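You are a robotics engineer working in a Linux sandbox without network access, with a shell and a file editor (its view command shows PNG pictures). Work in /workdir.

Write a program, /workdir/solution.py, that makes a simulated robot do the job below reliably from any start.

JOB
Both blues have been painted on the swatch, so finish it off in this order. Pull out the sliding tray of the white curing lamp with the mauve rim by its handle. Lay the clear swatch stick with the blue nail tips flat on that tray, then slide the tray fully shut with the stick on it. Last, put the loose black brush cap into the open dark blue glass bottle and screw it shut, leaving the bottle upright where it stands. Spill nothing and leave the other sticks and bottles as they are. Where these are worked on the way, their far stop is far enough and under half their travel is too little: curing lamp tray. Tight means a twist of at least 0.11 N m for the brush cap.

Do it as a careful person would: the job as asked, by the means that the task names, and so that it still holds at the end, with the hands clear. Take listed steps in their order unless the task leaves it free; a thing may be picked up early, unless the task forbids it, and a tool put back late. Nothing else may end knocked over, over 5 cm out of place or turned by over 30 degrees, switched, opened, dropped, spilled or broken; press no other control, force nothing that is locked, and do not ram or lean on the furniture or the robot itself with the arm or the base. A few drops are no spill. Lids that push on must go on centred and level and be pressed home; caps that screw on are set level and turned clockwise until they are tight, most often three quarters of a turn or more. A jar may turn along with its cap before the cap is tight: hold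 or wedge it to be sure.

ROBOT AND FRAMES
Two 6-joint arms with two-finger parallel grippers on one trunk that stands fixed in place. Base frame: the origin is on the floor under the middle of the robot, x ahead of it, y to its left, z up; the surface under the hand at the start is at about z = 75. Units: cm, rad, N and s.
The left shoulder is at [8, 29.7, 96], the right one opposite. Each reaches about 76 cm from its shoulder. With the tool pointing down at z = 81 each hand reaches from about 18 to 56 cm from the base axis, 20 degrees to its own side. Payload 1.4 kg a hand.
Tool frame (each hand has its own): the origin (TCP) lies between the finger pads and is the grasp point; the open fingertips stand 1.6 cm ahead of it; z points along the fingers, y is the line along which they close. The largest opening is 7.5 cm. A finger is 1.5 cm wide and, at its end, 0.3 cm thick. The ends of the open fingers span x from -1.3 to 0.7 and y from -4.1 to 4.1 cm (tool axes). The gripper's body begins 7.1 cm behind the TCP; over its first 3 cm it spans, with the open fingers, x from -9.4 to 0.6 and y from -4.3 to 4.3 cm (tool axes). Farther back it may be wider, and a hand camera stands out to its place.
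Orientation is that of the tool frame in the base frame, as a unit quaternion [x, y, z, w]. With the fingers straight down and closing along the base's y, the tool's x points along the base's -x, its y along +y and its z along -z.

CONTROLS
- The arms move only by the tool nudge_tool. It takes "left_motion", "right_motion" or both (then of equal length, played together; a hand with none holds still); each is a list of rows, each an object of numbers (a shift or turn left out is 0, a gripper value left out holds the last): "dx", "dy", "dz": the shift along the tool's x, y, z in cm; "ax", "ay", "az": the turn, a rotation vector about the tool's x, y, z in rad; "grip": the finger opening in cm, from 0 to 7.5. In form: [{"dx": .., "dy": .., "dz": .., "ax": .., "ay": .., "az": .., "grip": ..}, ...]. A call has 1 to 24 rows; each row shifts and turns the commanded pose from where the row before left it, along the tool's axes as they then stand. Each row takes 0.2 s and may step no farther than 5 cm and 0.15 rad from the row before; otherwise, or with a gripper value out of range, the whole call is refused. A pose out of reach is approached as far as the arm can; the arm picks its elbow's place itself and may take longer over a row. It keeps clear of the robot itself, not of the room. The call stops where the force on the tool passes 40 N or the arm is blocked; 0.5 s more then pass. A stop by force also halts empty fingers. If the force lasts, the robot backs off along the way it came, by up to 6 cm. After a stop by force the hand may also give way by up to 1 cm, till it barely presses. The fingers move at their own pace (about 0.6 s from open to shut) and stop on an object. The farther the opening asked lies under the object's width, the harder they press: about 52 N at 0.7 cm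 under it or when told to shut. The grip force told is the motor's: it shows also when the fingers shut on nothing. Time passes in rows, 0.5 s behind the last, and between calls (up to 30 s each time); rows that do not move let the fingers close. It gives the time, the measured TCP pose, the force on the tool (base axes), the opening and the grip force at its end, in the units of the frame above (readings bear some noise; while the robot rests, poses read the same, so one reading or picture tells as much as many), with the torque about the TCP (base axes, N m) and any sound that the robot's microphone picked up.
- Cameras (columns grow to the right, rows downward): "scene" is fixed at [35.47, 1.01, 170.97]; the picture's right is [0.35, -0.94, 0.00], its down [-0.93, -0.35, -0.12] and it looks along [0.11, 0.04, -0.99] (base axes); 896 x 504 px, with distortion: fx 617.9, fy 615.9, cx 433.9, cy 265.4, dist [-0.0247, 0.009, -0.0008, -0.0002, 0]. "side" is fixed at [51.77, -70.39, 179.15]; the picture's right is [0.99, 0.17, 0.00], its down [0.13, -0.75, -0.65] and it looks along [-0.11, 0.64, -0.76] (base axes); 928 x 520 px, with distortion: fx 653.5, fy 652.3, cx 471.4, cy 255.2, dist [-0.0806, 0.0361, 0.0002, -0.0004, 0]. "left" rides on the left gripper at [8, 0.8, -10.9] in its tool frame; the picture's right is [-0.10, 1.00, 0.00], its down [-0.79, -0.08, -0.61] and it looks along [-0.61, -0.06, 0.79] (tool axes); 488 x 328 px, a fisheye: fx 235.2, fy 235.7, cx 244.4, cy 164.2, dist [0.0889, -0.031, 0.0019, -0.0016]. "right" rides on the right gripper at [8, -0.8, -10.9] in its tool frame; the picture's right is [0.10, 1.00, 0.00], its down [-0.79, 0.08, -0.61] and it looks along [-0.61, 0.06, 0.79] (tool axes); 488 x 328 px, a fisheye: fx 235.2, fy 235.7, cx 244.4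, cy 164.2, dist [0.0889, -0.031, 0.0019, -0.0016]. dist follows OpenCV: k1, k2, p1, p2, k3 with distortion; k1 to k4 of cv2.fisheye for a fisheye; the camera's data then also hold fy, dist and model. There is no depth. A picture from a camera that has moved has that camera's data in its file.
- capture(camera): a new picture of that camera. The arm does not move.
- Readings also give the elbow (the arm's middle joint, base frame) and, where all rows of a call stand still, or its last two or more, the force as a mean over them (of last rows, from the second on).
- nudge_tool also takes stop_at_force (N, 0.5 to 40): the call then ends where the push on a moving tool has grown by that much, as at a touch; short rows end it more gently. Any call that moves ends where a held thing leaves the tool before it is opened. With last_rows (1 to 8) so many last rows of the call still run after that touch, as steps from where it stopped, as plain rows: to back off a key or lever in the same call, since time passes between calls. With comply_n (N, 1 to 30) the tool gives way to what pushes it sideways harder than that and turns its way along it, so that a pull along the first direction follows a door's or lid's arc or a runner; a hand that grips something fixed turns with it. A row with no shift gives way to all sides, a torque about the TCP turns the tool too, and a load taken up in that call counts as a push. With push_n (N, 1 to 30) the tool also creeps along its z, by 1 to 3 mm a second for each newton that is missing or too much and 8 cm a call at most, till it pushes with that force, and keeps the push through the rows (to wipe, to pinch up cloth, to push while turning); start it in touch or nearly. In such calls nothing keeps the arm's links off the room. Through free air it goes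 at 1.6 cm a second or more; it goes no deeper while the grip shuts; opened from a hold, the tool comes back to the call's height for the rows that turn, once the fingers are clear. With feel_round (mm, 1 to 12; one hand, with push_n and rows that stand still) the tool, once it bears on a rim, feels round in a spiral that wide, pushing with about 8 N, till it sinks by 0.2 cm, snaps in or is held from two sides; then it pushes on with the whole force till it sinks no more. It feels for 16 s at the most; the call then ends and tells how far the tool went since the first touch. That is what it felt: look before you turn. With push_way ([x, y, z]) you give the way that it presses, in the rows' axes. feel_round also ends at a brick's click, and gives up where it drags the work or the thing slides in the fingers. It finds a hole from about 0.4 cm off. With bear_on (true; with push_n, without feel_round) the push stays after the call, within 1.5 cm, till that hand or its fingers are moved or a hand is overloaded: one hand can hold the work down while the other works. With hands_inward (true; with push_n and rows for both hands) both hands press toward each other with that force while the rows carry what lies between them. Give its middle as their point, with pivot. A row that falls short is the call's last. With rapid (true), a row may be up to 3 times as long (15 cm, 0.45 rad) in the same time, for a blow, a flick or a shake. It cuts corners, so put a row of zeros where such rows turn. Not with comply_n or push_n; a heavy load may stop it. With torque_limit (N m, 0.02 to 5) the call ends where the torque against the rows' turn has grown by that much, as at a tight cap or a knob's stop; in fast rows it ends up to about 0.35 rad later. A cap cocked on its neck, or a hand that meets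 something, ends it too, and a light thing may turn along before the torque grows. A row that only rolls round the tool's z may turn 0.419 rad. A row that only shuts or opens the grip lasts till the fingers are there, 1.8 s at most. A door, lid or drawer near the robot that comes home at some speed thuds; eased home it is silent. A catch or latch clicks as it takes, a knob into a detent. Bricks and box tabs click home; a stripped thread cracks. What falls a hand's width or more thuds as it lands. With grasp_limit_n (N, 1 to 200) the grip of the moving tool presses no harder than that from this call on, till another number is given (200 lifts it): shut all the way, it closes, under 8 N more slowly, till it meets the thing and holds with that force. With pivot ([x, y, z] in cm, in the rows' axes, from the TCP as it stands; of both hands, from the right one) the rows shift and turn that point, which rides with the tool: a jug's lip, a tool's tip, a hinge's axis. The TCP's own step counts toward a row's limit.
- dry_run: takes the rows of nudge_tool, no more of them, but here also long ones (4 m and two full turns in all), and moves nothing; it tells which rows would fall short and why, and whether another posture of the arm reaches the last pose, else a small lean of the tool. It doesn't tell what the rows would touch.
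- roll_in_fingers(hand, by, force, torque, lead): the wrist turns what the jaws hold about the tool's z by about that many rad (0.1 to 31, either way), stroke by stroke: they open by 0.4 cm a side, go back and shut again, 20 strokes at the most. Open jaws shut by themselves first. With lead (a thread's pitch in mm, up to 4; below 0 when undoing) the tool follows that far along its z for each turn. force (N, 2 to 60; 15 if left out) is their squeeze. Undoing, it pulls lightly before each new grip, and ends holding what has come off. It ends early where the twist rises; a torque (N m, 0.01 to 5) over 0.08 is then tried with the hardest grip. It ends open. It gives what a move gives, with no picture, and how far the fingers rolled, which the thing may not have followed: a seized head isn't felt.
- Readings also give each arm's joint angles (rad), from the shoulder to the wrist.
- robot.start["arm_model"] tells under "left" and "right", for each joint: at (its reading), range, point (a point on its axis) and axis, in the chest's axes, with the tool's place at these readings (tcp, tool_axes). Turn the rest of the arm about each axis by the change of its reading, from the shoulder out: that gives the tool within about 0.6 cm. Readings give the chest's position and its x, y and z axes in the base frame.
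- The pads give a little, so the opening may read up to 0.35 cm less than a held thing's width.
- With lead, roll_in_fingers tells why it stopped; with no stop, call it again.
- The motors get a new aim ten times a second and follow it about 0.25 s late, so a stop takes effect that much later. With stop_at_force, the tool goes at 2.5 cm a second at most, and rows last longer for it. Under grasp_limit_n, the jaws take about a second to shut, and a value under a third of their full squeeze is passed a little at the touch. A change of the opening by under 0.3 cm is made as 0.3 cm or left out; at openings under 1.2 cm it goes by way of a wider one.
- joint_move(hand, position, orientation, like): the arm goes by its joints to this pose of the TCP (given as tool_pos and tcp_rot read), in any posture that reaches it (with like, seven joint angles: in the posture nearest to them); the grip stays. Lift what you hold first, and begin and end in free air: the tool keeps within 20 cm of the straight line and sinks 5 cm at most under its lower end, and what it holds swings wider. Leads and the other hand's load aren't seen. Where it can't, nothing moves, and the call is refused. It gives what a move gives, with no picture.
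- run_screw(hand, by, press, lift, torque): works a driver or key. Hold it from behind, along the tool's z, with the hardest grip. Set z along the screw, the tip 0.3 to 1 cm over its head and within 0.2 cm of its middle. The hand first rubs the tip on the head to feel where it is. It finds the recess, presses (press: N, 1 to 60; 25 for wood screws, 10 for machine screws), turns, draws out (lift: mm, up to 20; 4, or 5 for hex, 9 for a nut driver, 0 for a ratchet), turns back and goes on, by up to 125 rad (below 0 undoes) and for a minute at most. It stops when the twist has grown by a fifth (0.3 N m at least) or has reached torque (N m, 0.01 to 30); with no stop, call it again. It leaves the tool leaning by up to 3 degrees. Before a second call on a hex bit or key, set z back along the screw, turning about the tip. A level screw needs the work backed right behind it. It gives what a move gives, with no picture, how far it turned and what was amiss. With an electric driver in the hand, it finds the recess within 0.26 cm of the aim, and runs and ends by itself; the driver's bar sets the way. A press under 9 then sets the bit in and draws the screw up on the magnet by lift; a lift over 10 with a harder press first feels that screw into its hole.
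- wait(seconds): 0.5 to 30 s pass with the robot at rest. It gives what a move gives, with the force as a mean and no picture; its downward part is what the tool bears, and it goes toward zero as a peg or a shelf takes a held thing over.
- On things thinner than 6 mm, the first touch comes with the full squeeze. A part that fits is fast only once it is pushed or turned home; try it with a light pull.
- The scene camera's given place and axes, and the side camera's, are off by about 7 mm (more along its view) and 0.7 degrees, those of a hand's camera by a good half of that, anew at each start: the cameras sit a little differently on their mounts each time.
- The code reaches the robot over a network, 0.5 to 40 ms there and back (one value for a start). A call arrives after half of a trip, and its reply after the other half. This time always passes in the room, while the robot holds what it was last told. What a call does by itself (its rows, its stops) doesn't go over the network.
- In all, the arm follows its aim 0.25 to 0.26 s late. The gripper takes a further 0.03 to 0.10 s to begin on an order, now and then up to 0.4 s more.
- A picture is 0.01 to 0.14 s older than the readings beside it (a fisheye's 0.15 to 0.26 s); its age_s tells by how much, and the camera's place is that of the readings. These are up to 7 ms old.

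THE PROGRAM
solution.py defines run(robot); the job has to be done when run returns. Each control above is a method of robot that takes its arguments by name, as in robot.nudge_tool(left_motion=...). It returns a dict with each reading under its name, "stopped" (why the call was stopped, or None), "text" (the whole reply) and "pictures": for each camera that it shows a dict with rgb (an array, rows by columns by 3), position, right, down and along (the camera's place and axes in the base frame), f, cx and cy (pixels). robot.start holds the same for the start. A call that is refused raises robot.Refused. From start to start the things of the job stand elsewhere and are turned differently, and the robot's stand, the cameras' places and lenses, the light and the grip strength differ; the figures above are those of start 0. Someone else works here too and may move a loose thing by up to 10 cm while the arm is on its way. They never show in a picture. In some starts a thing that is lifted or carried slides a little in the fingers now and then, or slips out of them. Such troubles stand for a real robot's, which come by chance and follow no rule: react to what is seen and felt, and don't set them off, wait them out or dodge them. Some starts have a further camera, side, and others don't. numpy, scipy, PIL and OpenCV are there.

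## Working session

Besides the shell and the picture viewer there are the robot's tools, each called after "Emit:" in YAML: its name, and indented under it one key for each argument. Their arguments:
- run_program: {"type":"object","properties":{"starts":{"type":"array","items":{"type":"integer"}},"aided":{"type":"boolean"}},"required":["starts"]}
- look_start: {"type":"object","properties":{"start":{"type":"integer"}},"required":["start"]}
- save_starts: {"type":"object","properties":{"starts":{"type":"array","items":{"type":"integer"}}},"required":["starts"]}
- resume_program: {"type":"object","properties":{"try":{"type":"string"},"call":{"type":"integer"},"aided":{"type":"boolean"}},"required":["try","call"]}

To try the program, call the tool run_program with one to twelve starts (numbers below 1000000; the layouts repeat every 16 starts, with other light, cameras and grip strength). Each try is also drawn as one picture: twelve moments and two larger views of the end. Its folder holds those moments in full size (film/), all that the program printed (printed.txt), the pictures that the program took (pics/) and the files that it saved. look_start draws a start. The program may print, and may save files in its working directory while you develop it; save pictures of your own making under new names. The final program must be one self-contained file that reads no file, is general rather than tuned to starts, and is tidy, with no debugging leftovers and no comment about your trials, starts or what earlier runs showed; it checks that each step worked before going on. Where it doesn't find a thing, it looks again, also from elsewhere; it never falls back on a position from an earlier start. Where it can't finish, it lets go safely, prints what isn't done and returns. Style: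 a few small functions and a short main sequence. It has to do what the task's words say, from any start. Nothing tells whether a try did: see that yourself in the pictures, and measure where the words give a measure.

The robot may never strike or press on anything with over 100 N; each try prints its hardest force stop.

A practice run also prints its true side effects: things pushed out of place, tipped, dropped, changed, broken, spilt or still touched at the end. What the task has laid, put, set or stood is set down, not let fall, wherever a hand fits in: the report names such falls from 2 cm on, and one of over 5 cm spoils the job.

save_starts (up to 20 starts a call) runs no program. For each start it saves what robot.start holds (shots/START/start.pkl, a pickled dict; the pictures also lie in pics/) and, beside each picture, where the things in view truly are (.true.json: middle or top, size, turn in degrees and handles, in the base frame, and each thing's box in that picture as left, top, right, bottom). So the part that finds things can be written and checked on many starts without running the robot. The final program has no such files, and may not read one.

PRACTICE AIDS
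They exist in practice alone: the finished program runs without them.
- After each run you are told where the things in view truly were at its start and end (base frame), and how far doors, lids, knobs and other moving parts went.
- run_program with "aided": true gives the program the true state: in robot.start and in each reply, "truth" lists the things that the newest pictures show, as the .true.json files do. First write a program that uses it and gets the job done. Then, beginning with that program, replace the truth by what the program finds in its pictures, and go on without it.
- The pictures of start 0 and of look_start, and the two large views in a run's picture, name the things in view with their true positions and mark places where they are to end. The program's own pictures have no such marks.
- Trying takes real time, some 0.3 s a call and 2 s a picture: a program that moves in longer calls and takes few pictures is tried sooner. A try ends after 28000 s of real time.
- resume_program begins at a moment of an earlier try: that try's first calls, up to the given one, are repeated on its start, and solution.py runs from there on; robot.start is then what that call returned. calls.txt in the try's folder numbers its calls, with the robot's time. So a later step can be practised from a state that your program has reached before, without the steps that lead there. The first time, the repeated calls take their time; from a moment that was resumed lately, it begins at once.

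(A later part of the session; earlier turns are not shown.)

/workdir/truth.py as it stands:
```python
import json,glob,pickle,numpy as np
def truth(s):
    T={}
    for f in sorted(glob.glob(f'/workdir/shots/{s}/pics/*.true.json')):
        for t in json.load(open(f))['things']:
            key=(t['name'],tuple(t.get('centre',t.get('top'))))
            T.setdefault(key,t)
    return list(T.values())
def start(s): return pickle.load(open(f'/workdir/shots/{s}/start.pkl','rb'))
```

View /tmp/m0.png

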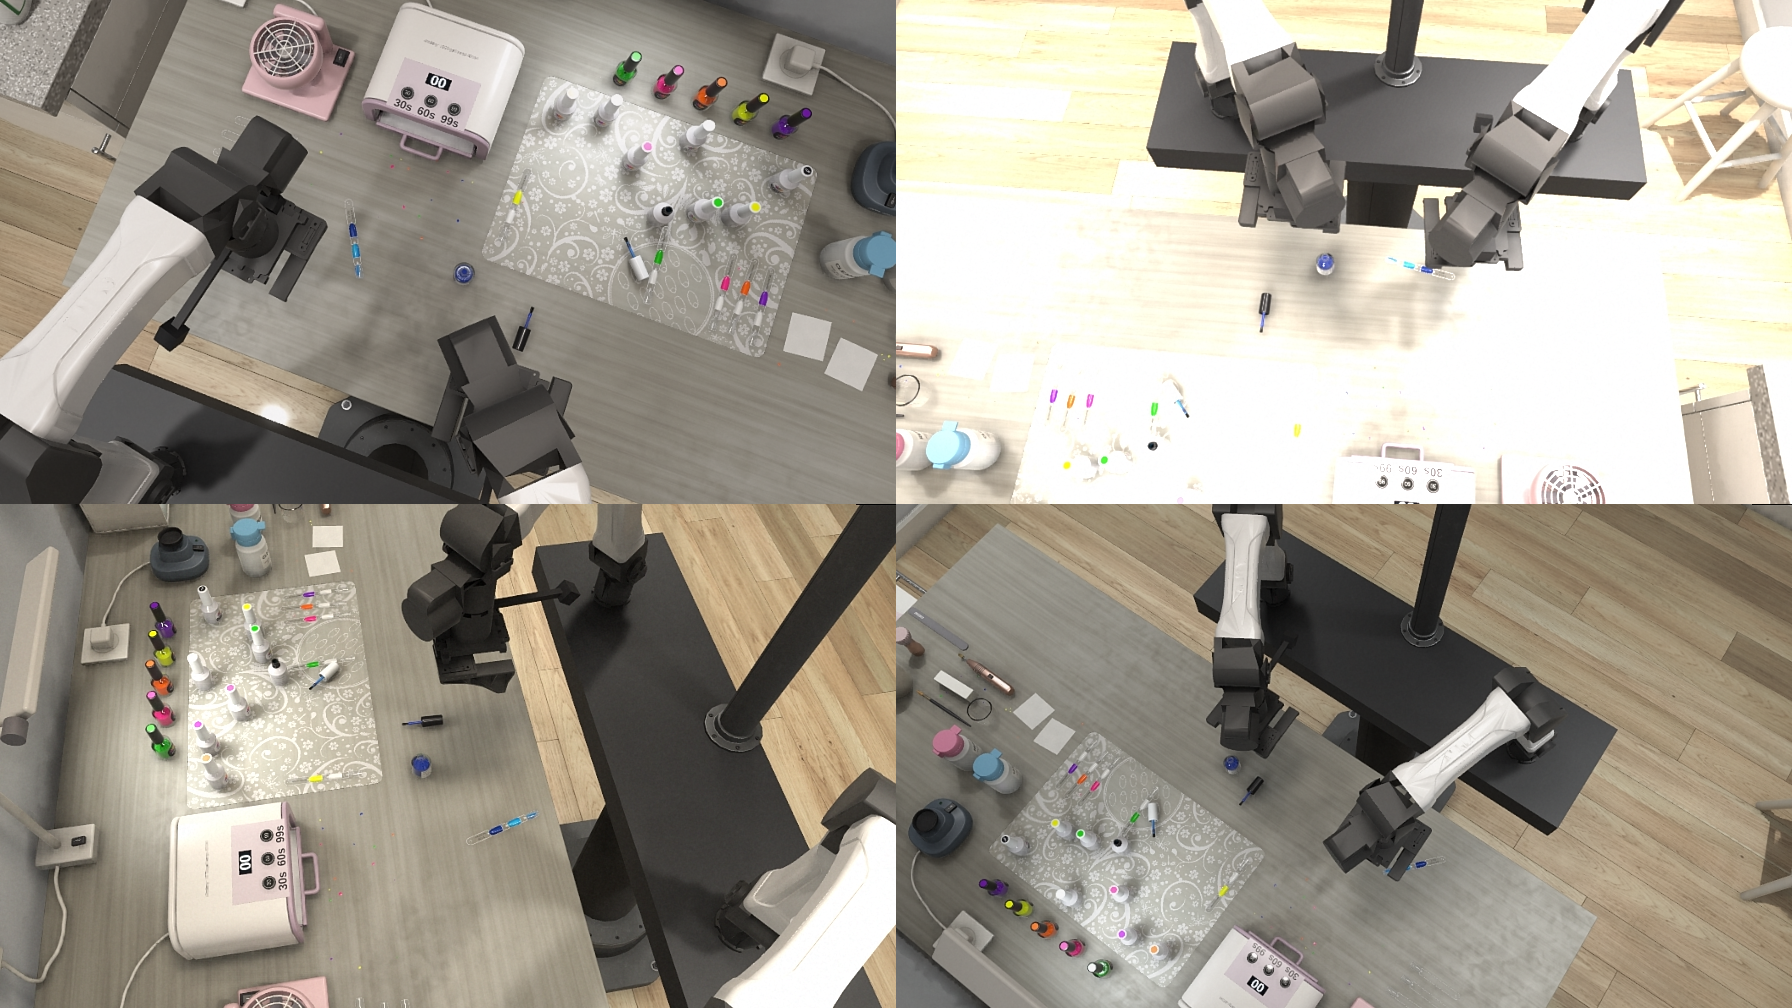

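View /tmp/m1.png

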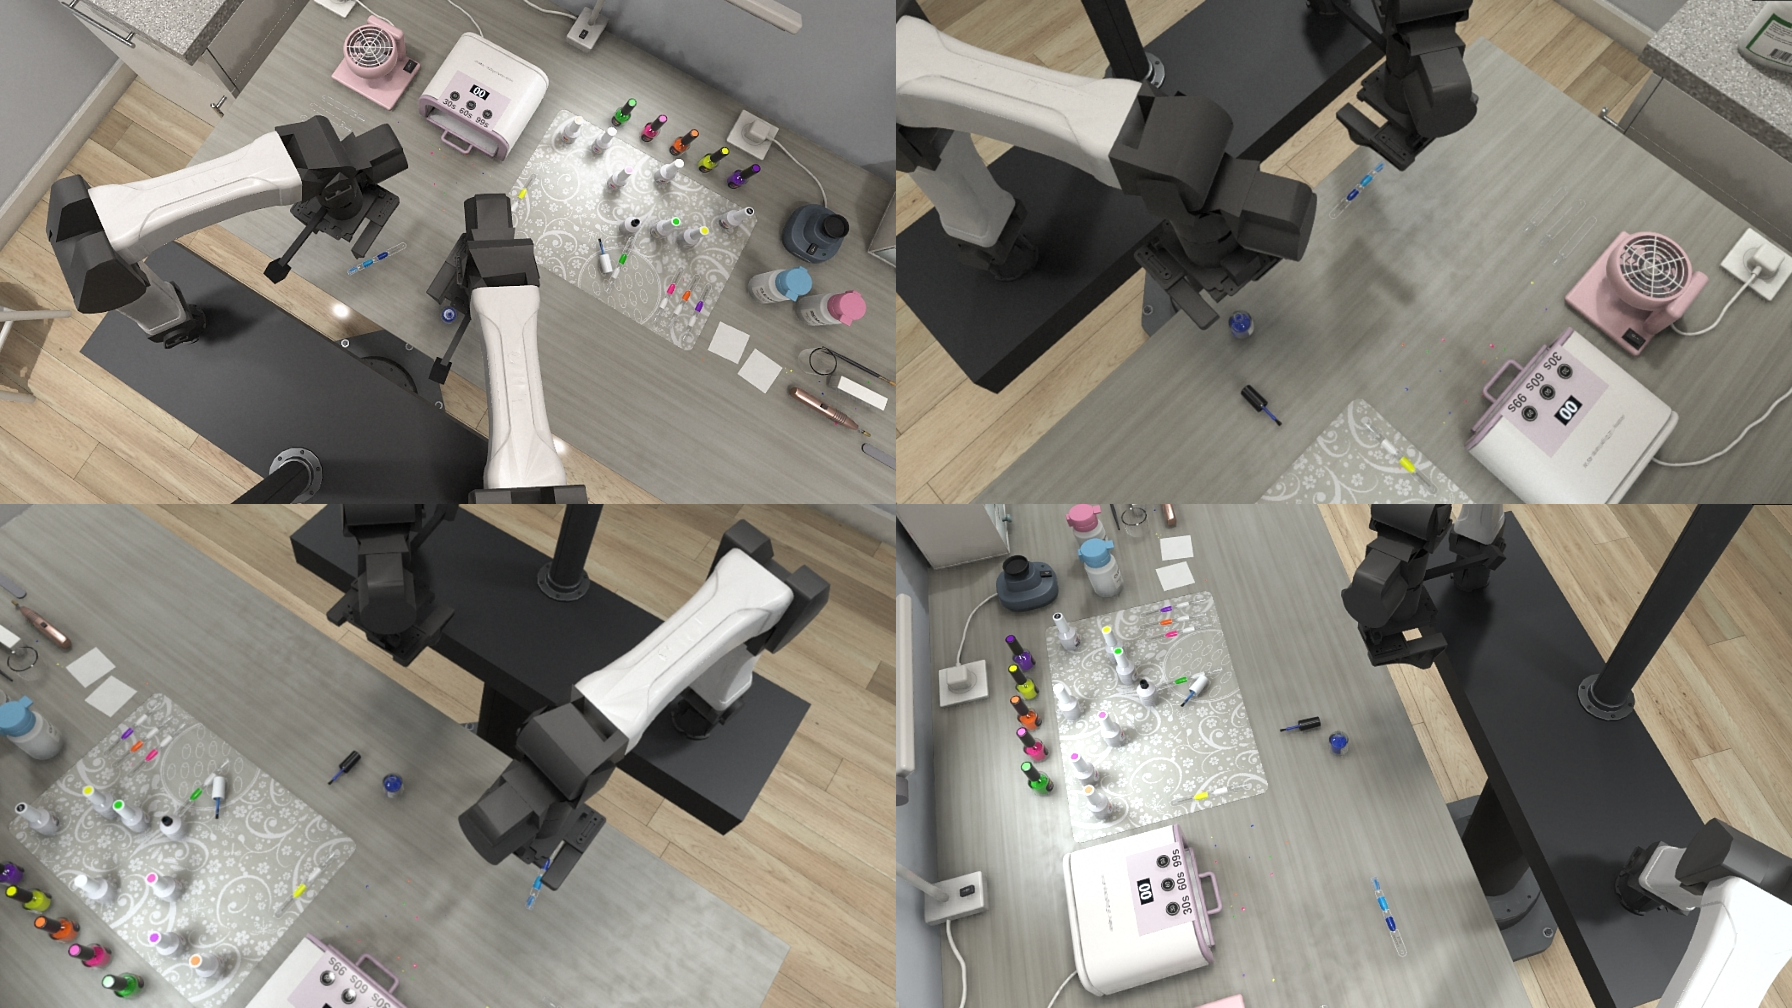

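View /tmp/m2.png

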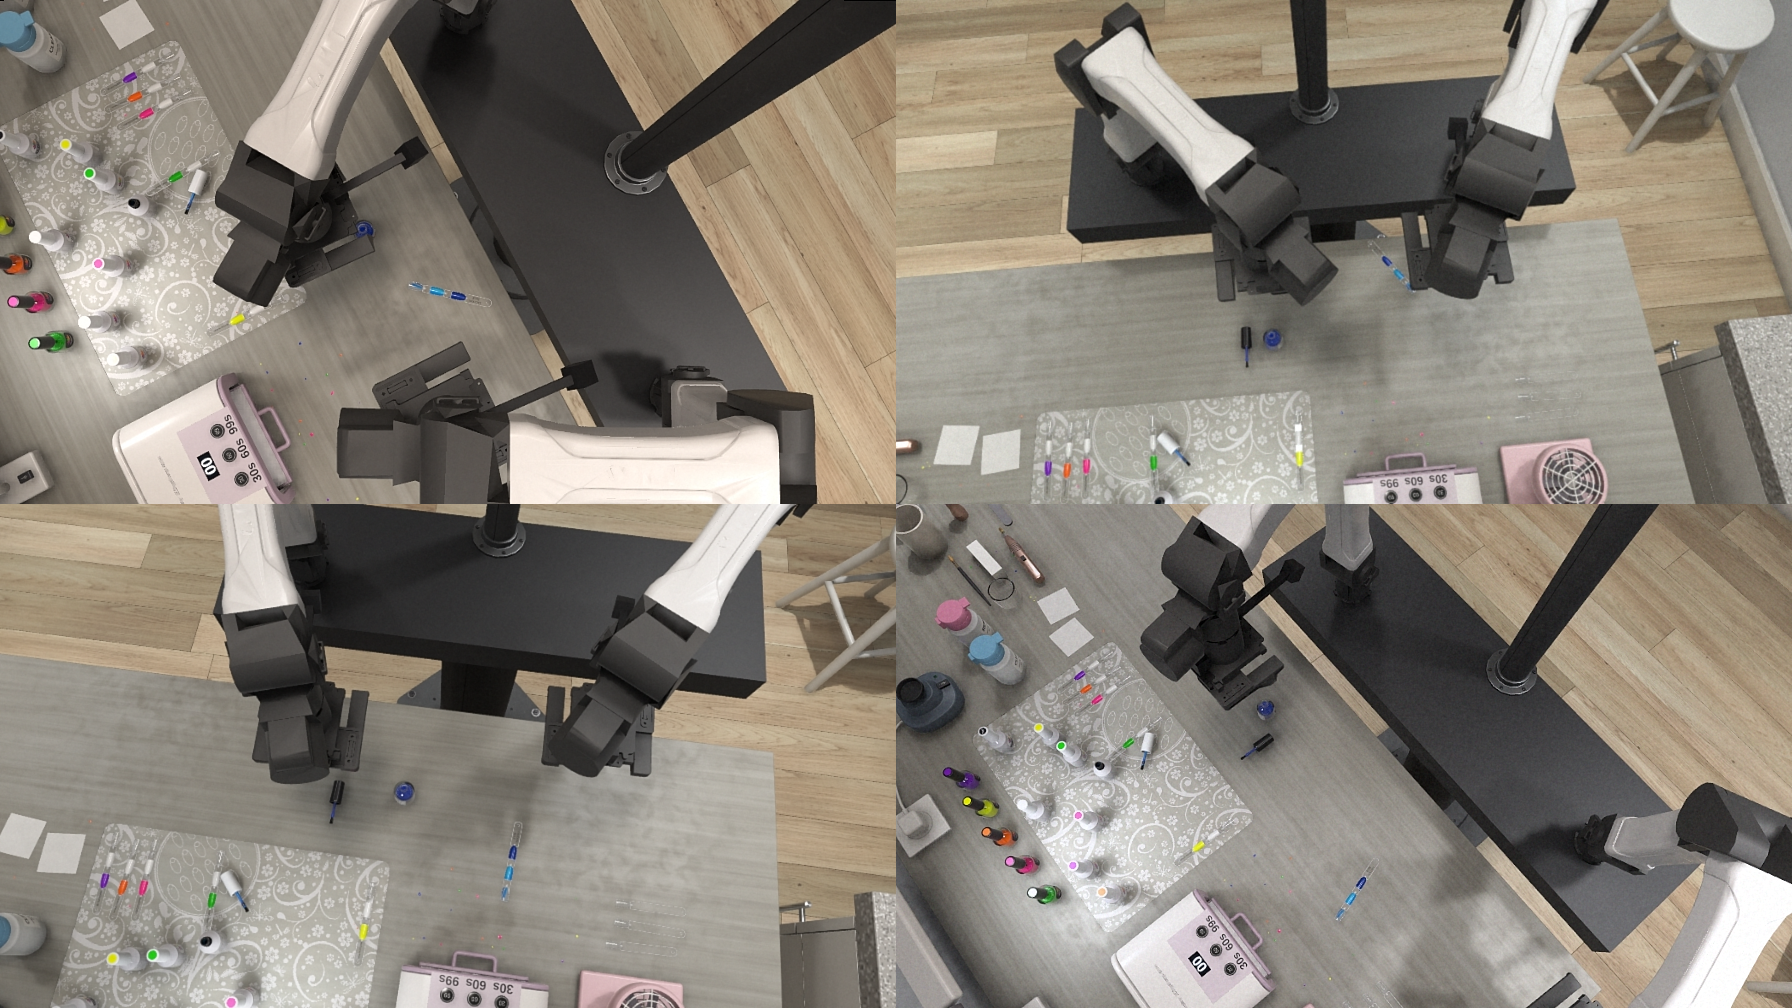

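View /tmp/m3.png

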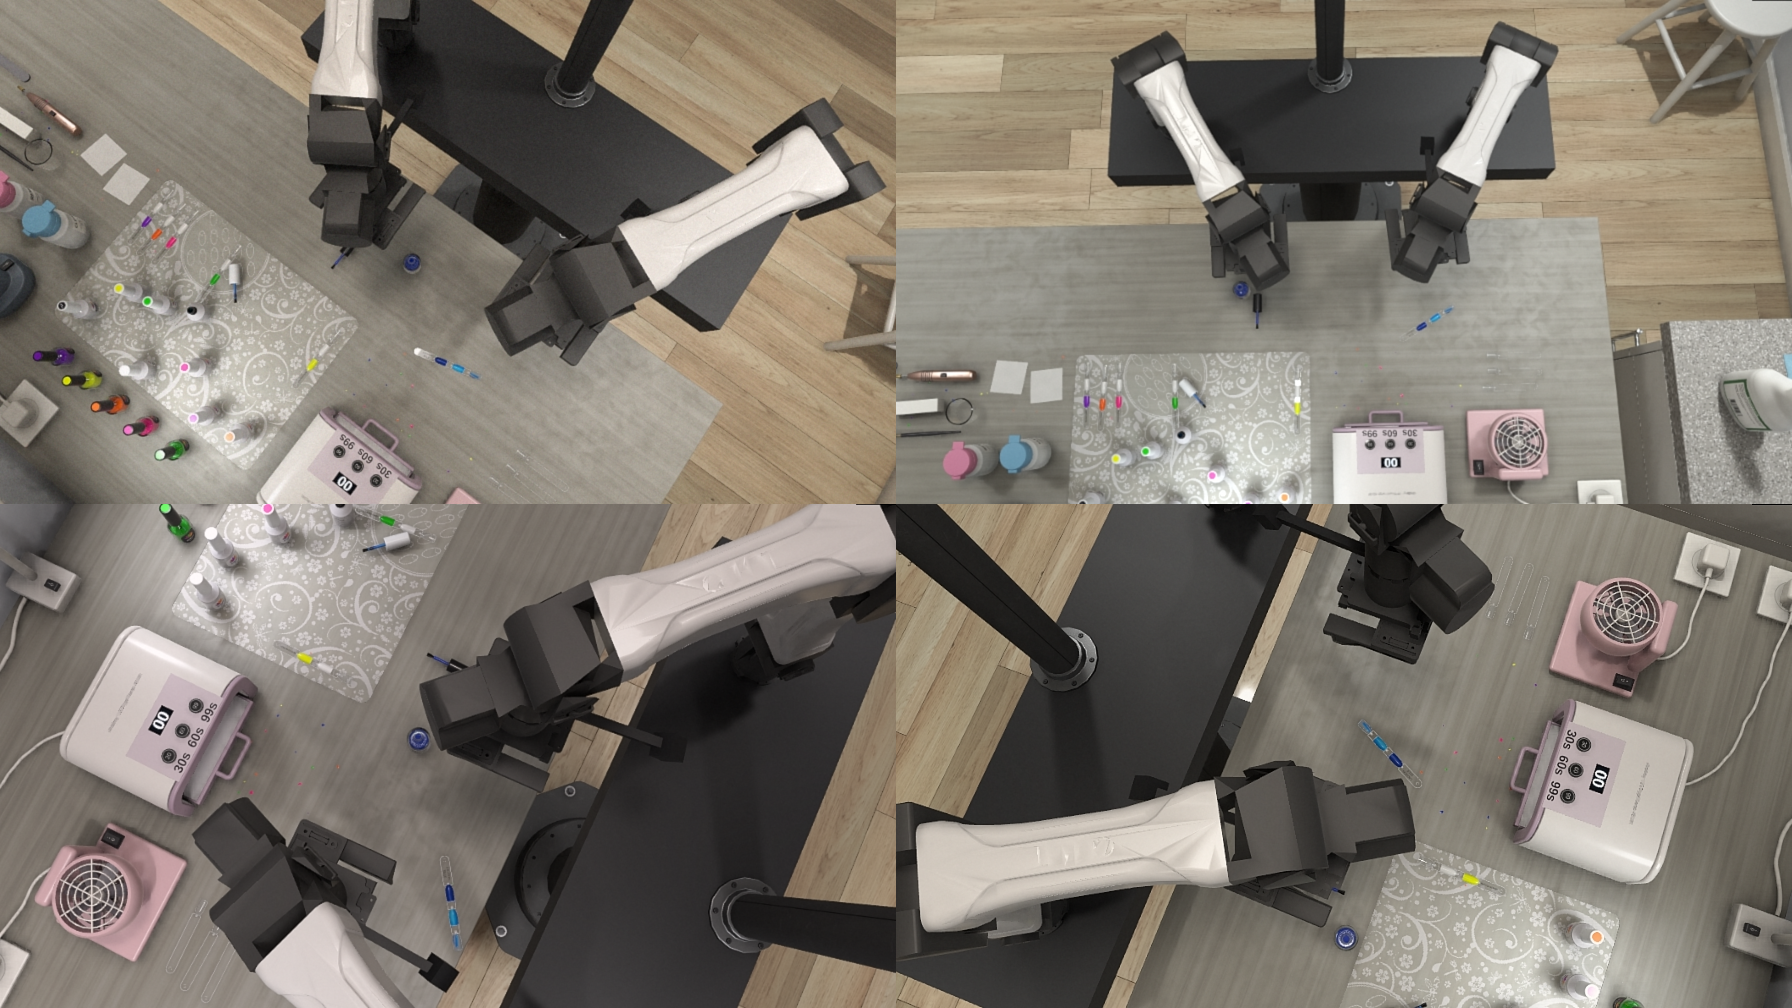

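```bash
cd /workdir; cat > geo.py <<'E'
import numpy as np,cv2
def project(pic,P):
    P=np.atleast_2d(np.asarray(P,float))
    R=np.array([pic['right'],pic['down'],pic['along']])
    c=(P-pic['position'])@R.T
    x,y=c[:,0]/c[:,2],c[:,1]/c[:,2]
    d=pic['dist']
    if pic['model']=='fisheye':
        r=np.hypot(c[:,0],c[:,1])+1e-12; th=np.arctan2(r,c[:,2]); t2=th*th
        td=th*(1+d[0]*t2+d[1]*t2**2+d[2]*t2**3+d[3]*t2**4)
        x,y=c[:,0]/r*td,c[:,1]/r*td
    else:
        r2=x*x+y*y; k=1+d[0]*r2+d[1]*r2**2+d[4]*r2**3
        x,y=x*k+2*d[2]*x*y+d[3]*(r2+2*x*x), y*k+d[2]*(r2+2*y*y)+2*d[3]*x*y
    return np.stack([pic['f']*x+pic['cx'],pic['fy']*y+pic['cy']],1)
def crop(pic,P,h,scale):
    u,v=project(pic,P)[0]
    M=np.array([[scale,0,h*scale-u*scale],[0,scale,h*scale-v*scale]])
    return cv2.warpAffine(pic['rgb'],M,(int(2*h*scale),int(2*h*scale)),flags=cv2.INTER_CUBIC)
def gamma(im,g=0.6): return (255*(im/255.)**g).astype(np.uint8)
def grid(ims,n):
    ims=list(ims)
    while len(ims)%n: ims.append(np.zeros_like(ims[0]))
    return np.vstack([np.hstack(ims[i:i+n]) for i in range(0,len(ims),n)])
def save(f,im): cv2.imwrite(f,np.ascontiguousarray(im[...,::-1]))
E
python3 -c "
from truth import *;from geo import *
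ims=[]
for s in range(16):
    d=start(s);p=d['pictures']['side']; print(s,np.round(p['position']),np.round(p['along'],2))
    ims.append(cv2.resize(p['rgb'],(464,260),interpolation=cv2.INTER_AREA))
save('/tmp/a.png',grid(ims,4))
"
```

```text
0 [ 52. -70. 179.] [-0.11  0.64 -0.76]
1 [ 26. -54. 154.] [ 0.16  0.62 -0.77]
2 [  0. -76. 160.] [ 0.32  0.73 -0.61]
3 [ 65. -67. 134.] [-0.35  0.78 -0.52]
4 [  8.  60. 136.] [ 0.33 -0.75 -0.58]
5 [  3.  61. 132.] [ 0.35 -0.74 -0.57]
6 [-56.  84. 178.] [ 0.61 -0.52 -0.59]
7 [ 64. -42. 155.] [-0.31  0.5  -0.81]
8 [ 62.  79. 180.] [-0.26 -0.63 -0.74]
9 [ 61.  71. 188.] [-0.21 -0.59 -0.78]
10 [ 47.  54. 146.] [-0.01 -0.72 -0.69]
11 [ 59. -52. 156.] [-0.32  0.53 -0.79]
12 [-86. 114. 202.] [ 0.62 -0.56 -0.55]
13 [ 68. -43. 162.] [-0.37  0.48 -0.8 ]
14 [ 53. -53. 150.] [-0.17  0.64 -0.75]
15 [ 44.  53. 148.] [-0.06 -0.61 -0.79]
```

View /tmp/a.png

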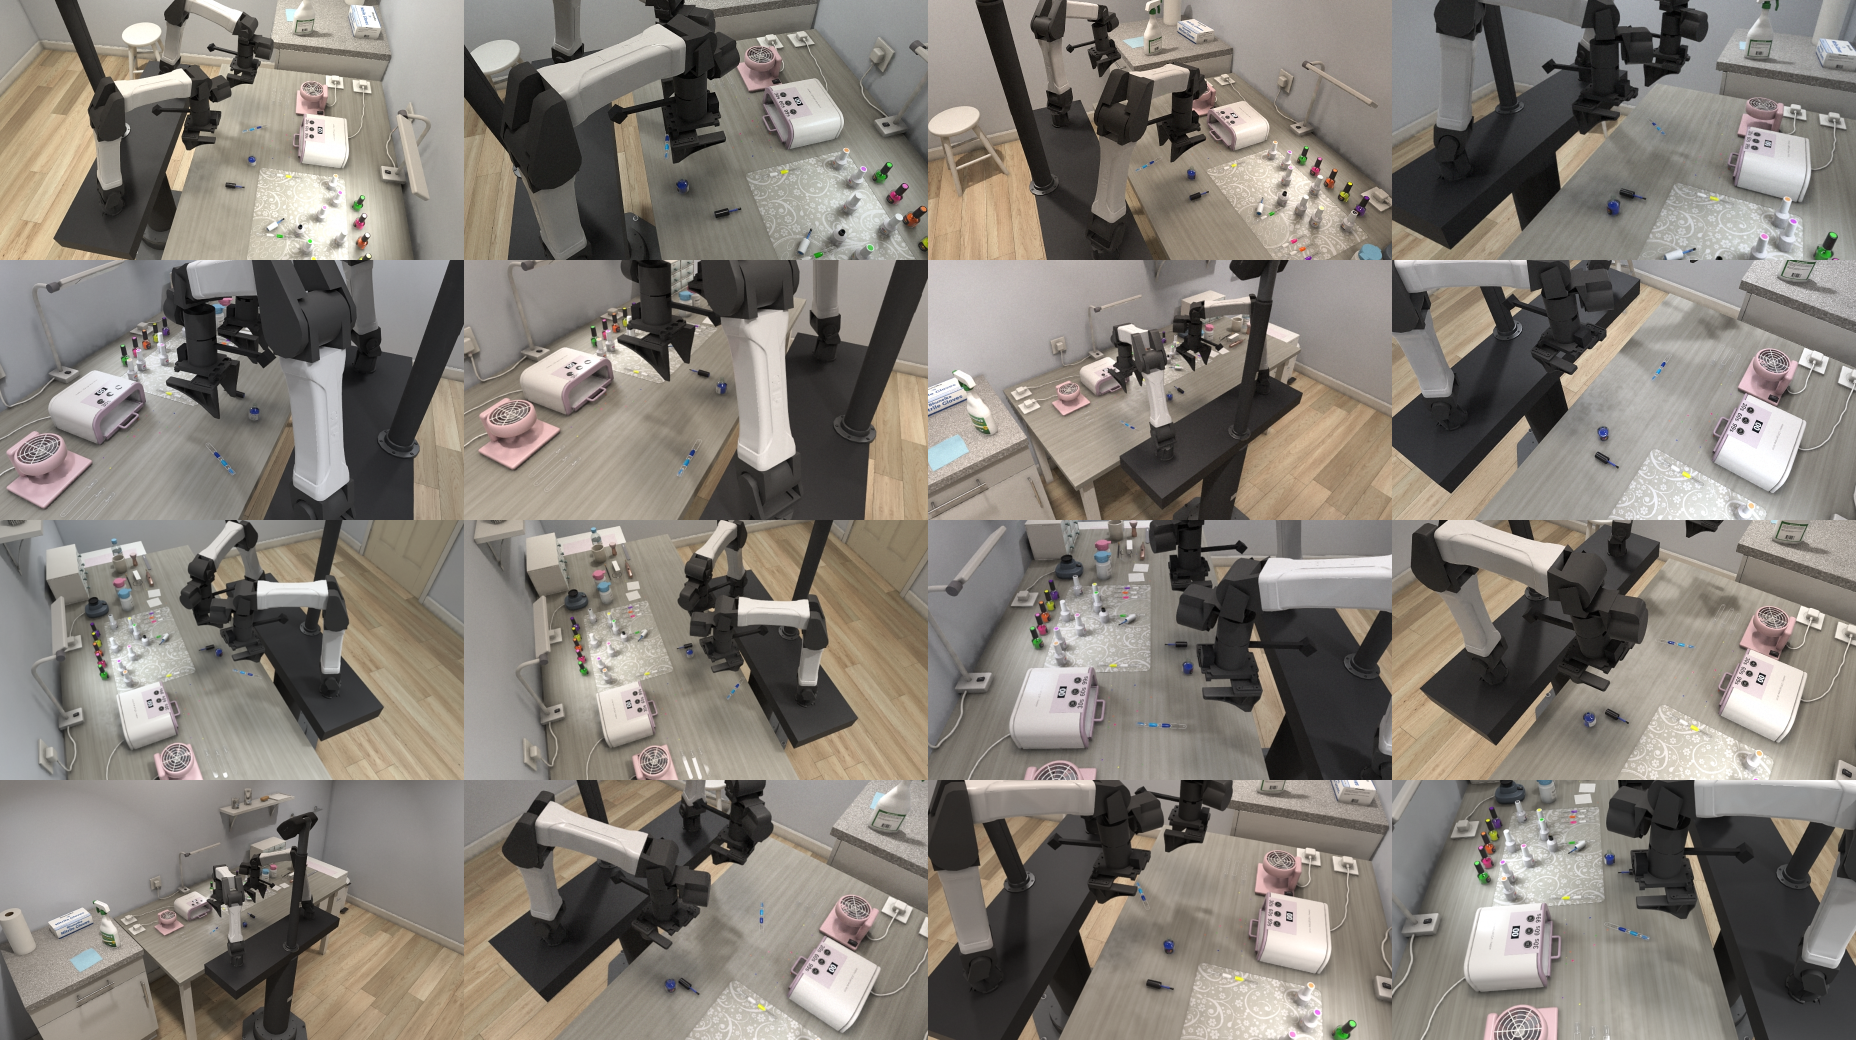

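```bash
cd /workdir; python3 -c "
from truth import *;from geo import *
from scipy.spatial.transform import Rotation as Ro
ims=[]
for s,h in [(3,'right'),(4,'left'),(5,'left'),(1,'right'),(10,'left'),(14,'right')]:
    d=start(s);p=d['pictures']['side']
    P=np.array(d[h+'_tool_pos']);R=Ro.from_quat(d[h+'_tcp_rot']).as_matrix()
    C=P+R@[-2,0,-8]
    im=gamma(crop(p,C,130,2.3),0.5).copy()
    u0=project(p,C)[0]
    for q,c in [([0,0,0],(255,0,0)),([8,0,-10.9],(0,255,0))]+[([x,y,-7.1],(0,0,255)) for x in(-9.4,.6) for y in(-4.3,4.3)]+[([0,y,1.6],(255,255,0)) for y in(-3.75,3.75)]:
        u=(project(p,P+R@q)[0]-u0)*2.3+130*2.3
        cv2.circle(im,tuple(int(a) for a in u),3,c,-1)
    ims.append(im)
save('/tmp/a.png',grid(ims,3))
ims=[]
for s in [3,4,5,10,14,15]:
    d=start(s);p=d['pictures']['side'];T={t['name']:t for t in truth(s)[::-1]}
    ims.append(crop(p,np.array(T['curing lamp tray']['handles'][0])+[2,0,1],50,3))
    ims.append(crop(p,T['blue polish bottle']['centre'],25,6))
    ims.append(crop(p,T['blue swatch stick']['centre'],50,3))
save('/tmp/b.png',grid(ims,6))
"
```

```text
(no output)
```

View /tmp/a.png

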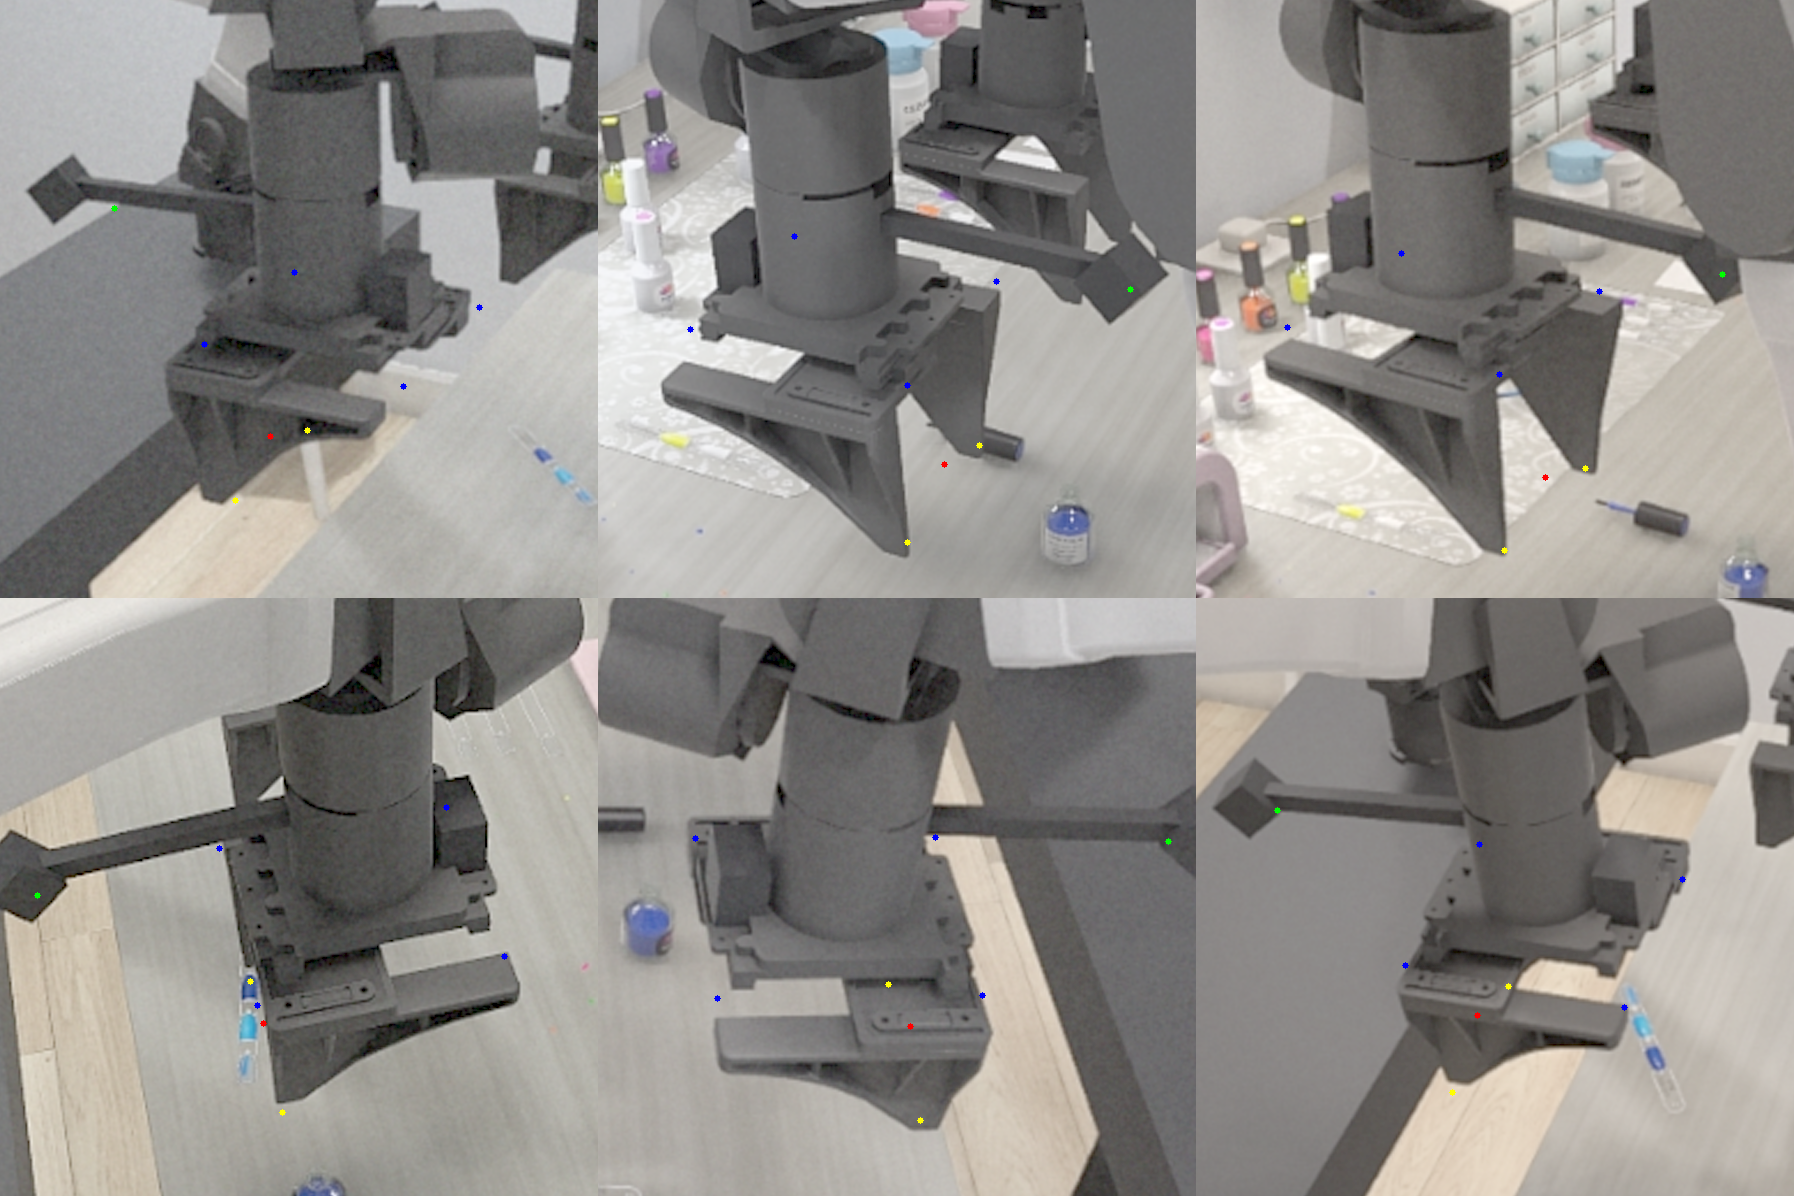

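View /tmp/b.png

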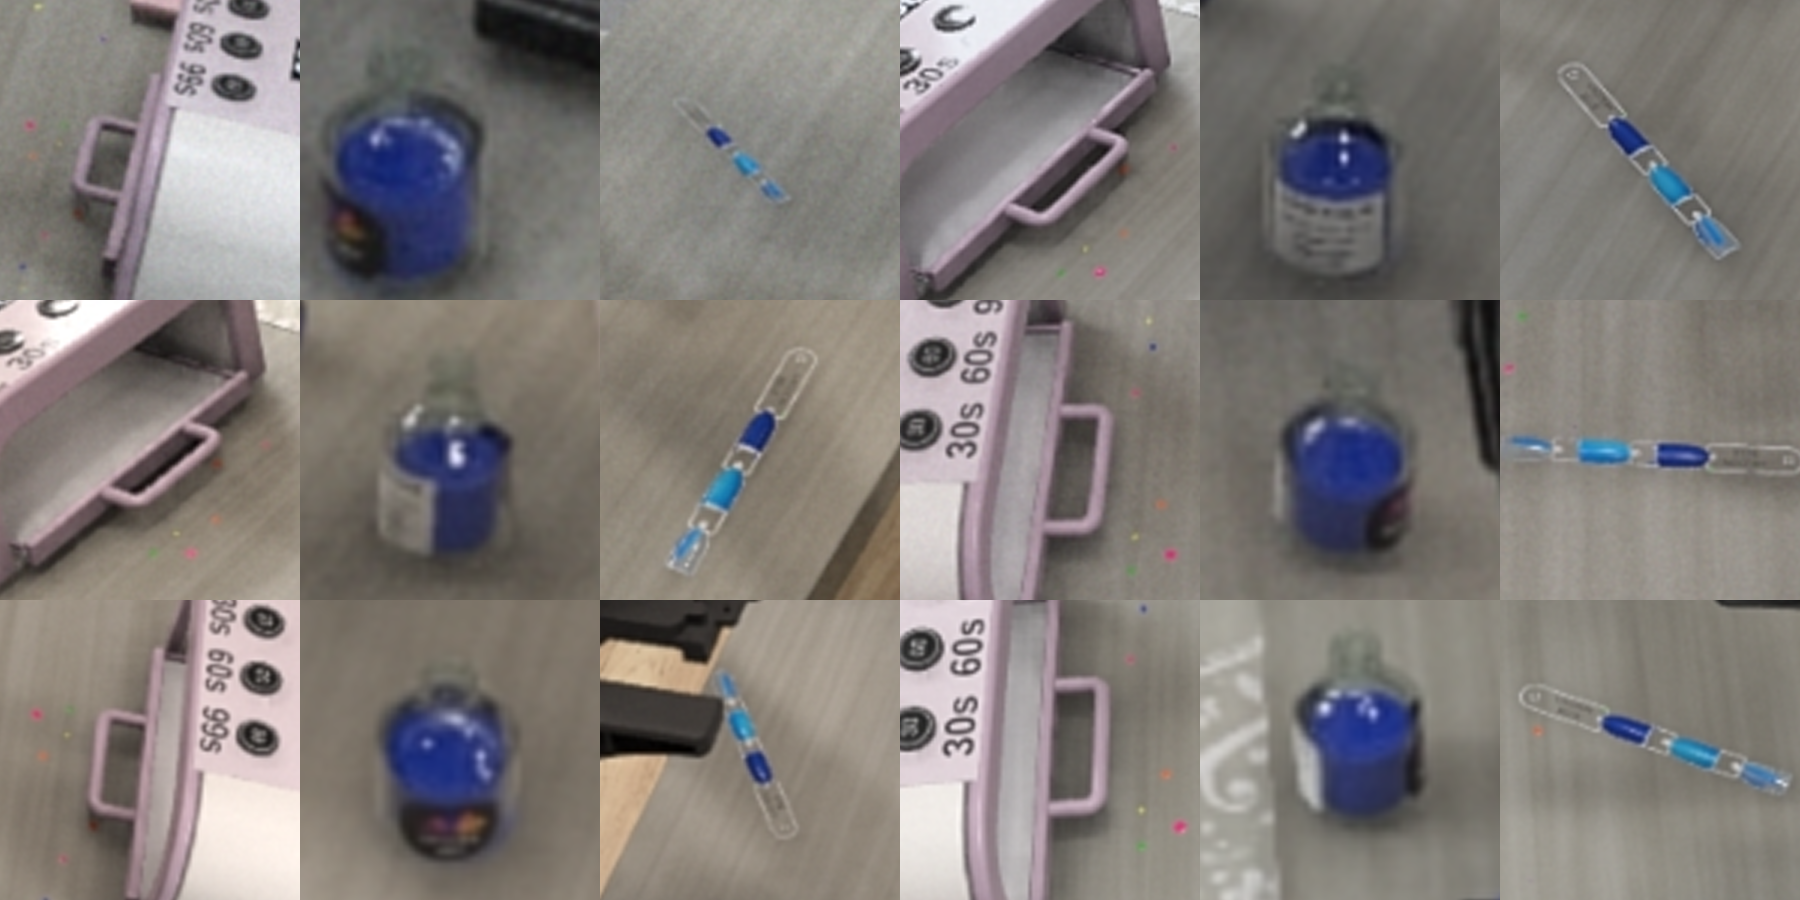

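```bash
cd /workdir; mkdir -p dev; cat > dev/lib0.py <<'E'
import numpy as np, cv2, pickle, time
from scipy.spatial.transform import Rotation as Ro
np.set_printoptions(precision=2,suppress=True,linewidth=170)
def rot(v): return Ro.from_rotvec(v).as_matrix()
def rvec(R): return Ro.from_matrix(R).as_rotvec()
DOWN=np.diag([-1.,1,-1])
def ori(yaw=0,pitch=0):
    return rot([0,0,np.radians(yaw)])@rot([0,-np.radians(pitch),0])@DOWN
class B:
    def __init__(s,robot):
        s.r=robot; s.last=dict(robot.start); s.log=[('start',{},robot.start)]
        s.cmd={h:s.pose(h) for h in('left','right')}
    def pose(s,h): return np.array(s.last[h+'_tool_pos']),Ro.from_quat(s.last[h+'_tcp_rot']).as_matrix()
    def call(s,name,**k):
        r=getattr(s.r,name)(**k); s.log.append((name,k,r))
        if name!='dry_run': s.last.update(r)
        return r
    def rows(s,h,p,R,step=4,turn=.14,grip=None,n=None):
        p0,R0=s.cmd[h]; w=rvec(R0.T@R); d=np.array(p)-p0
        n=n or max(1,int(np.ceil(max(np.linalg.norm(d)/step,np.linalg.norm(w)/turn))))
        out=[]
        for i in range(n):
            l=(R0@rot(w*i/n)).T@d/n
            row=dict(zip(('dx','dy','dz','ax','ay','az'),map(float,[*l,*(w/n)])))
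            if grip is not None: row['grip']=grip
            out.append(row)
        return out
    def go(s,h,p,R=None,step=4,turn=.14,grip=None,n=None,**k):
        R=s.cmd[h][1] if R is None else R
        rows=s.rows(h,p,R,step,turn,grip,n)
        for i in range(0,len(rows),24):
            r=s.call('nudge_tool',**{h+'_motion':rows[i:i+24]},**k)
            if r['stopped']: break
        s.cmd[h]=(np.array(p,float),R)
        s.show(h,r); return r
    def show(s,h,r):
        p,R=s.pose(h); c=s.cmd[h]
        print(len(s.log)-1,h,'t',r.get('time'),'pos',p,'err',p-c[0],'rot',np.degrees(rvec(R@c[1].T)),'F',s.last[h+'_force'],'T',s.last[h+'_wrist_torque'],'o',s.last[h+'_opening'],s.last[h+'_grasp_force'],r['stopped'],list(r.get('pictures',{})))
    def grip(s,h,g,**k):
        r=s.call('nudge_tool',**{h+'_motion':[{'grip':g}]},**k); s.show(h,r); return r
    def cap(s,c): return s.call('capture',camera=c)['pictures'][c]
    def dump(s): pickle.dump(s.log,open('log.pkl','wb'))
def thing(b,name):
    return [t for t in b.r.start['truth'] if t['name']==name][0]
E
cat > dev/e1.py <<'E'
def run(robot):
    b=B(robot)
    try:
        print(robot.start['truth'] if not isinstance(robot.start['truth'],list) else len(robot.start['truth']))
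        h='left'
        r=b.go(h,[40,20,92],ori()); print(r['text']); print(r.keys())
        for i in range(2):
            r=b.call('nudge_tool',left_motion=[{'dx':0}]); b.show(h,r)
        for i in range(3):
            b.go(h,b.cmd[h][0]+[0,.2,0])
        for i in range(3):
            b.go(h,b.cmd[h][0]+[0,-.2,0])
        for i in range(3):
            b.go(h,b.cmd[h][0]+[0,0,.2])
        r=b.call('capture',camera='left'); print(r['text'],r.keys())
        b.grip(h,2); b.cap('left'); b.grip(h,0); b.cap('left'); b.grip(h,7.5)
        b.go(h,[46,19.4,82],ori(29)); b.cap('left'); b.cap('scene'); b.cap('side')
        b.go(h,[52,14.5,84],ori(0,30)); b.cap('left'); b.cap('scene'); b.cap('side')
        b.go(h,[58,14.5,80],ori(0,30)); b.cap('left'); b.cap('scene'); b.cap('side')
        b.go(h,[40,30,95],ori())
        h='right'
        b.go(h,[41,-10.2,85],ori()); b.cap(h)
        b.go(h,[40,-10.2,80],ori(0,30)); b.cap(h); b.cap('side')
        b.go(h,[46,-3,88],ori(0,0))
        b.go(h,[46.3,1.4,84],ori(0,0)); b.cap(h); b.cap('side'); b.cap('scene')
        b.go(h,[43,1.4,83],ori(0,30)); b.cap(h)
        r=b.call('dry_run',right_motion=b.rows(h,[46.3,1.4,86],ori(-90,-50),n=1)); print(r['text'])
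        r=b.call('dry_run',right_motion=b.rows(h,[46.3,1.4,86],ori(0,-50),n=1)); print(r['text'], r.keys())
        r=b.call('wait',seconds=.5); print(r['text'])
    finally: b.dump()
E
cat dev/lib0.py dev/e1.py > solution.py
```

```text
(no output)
```

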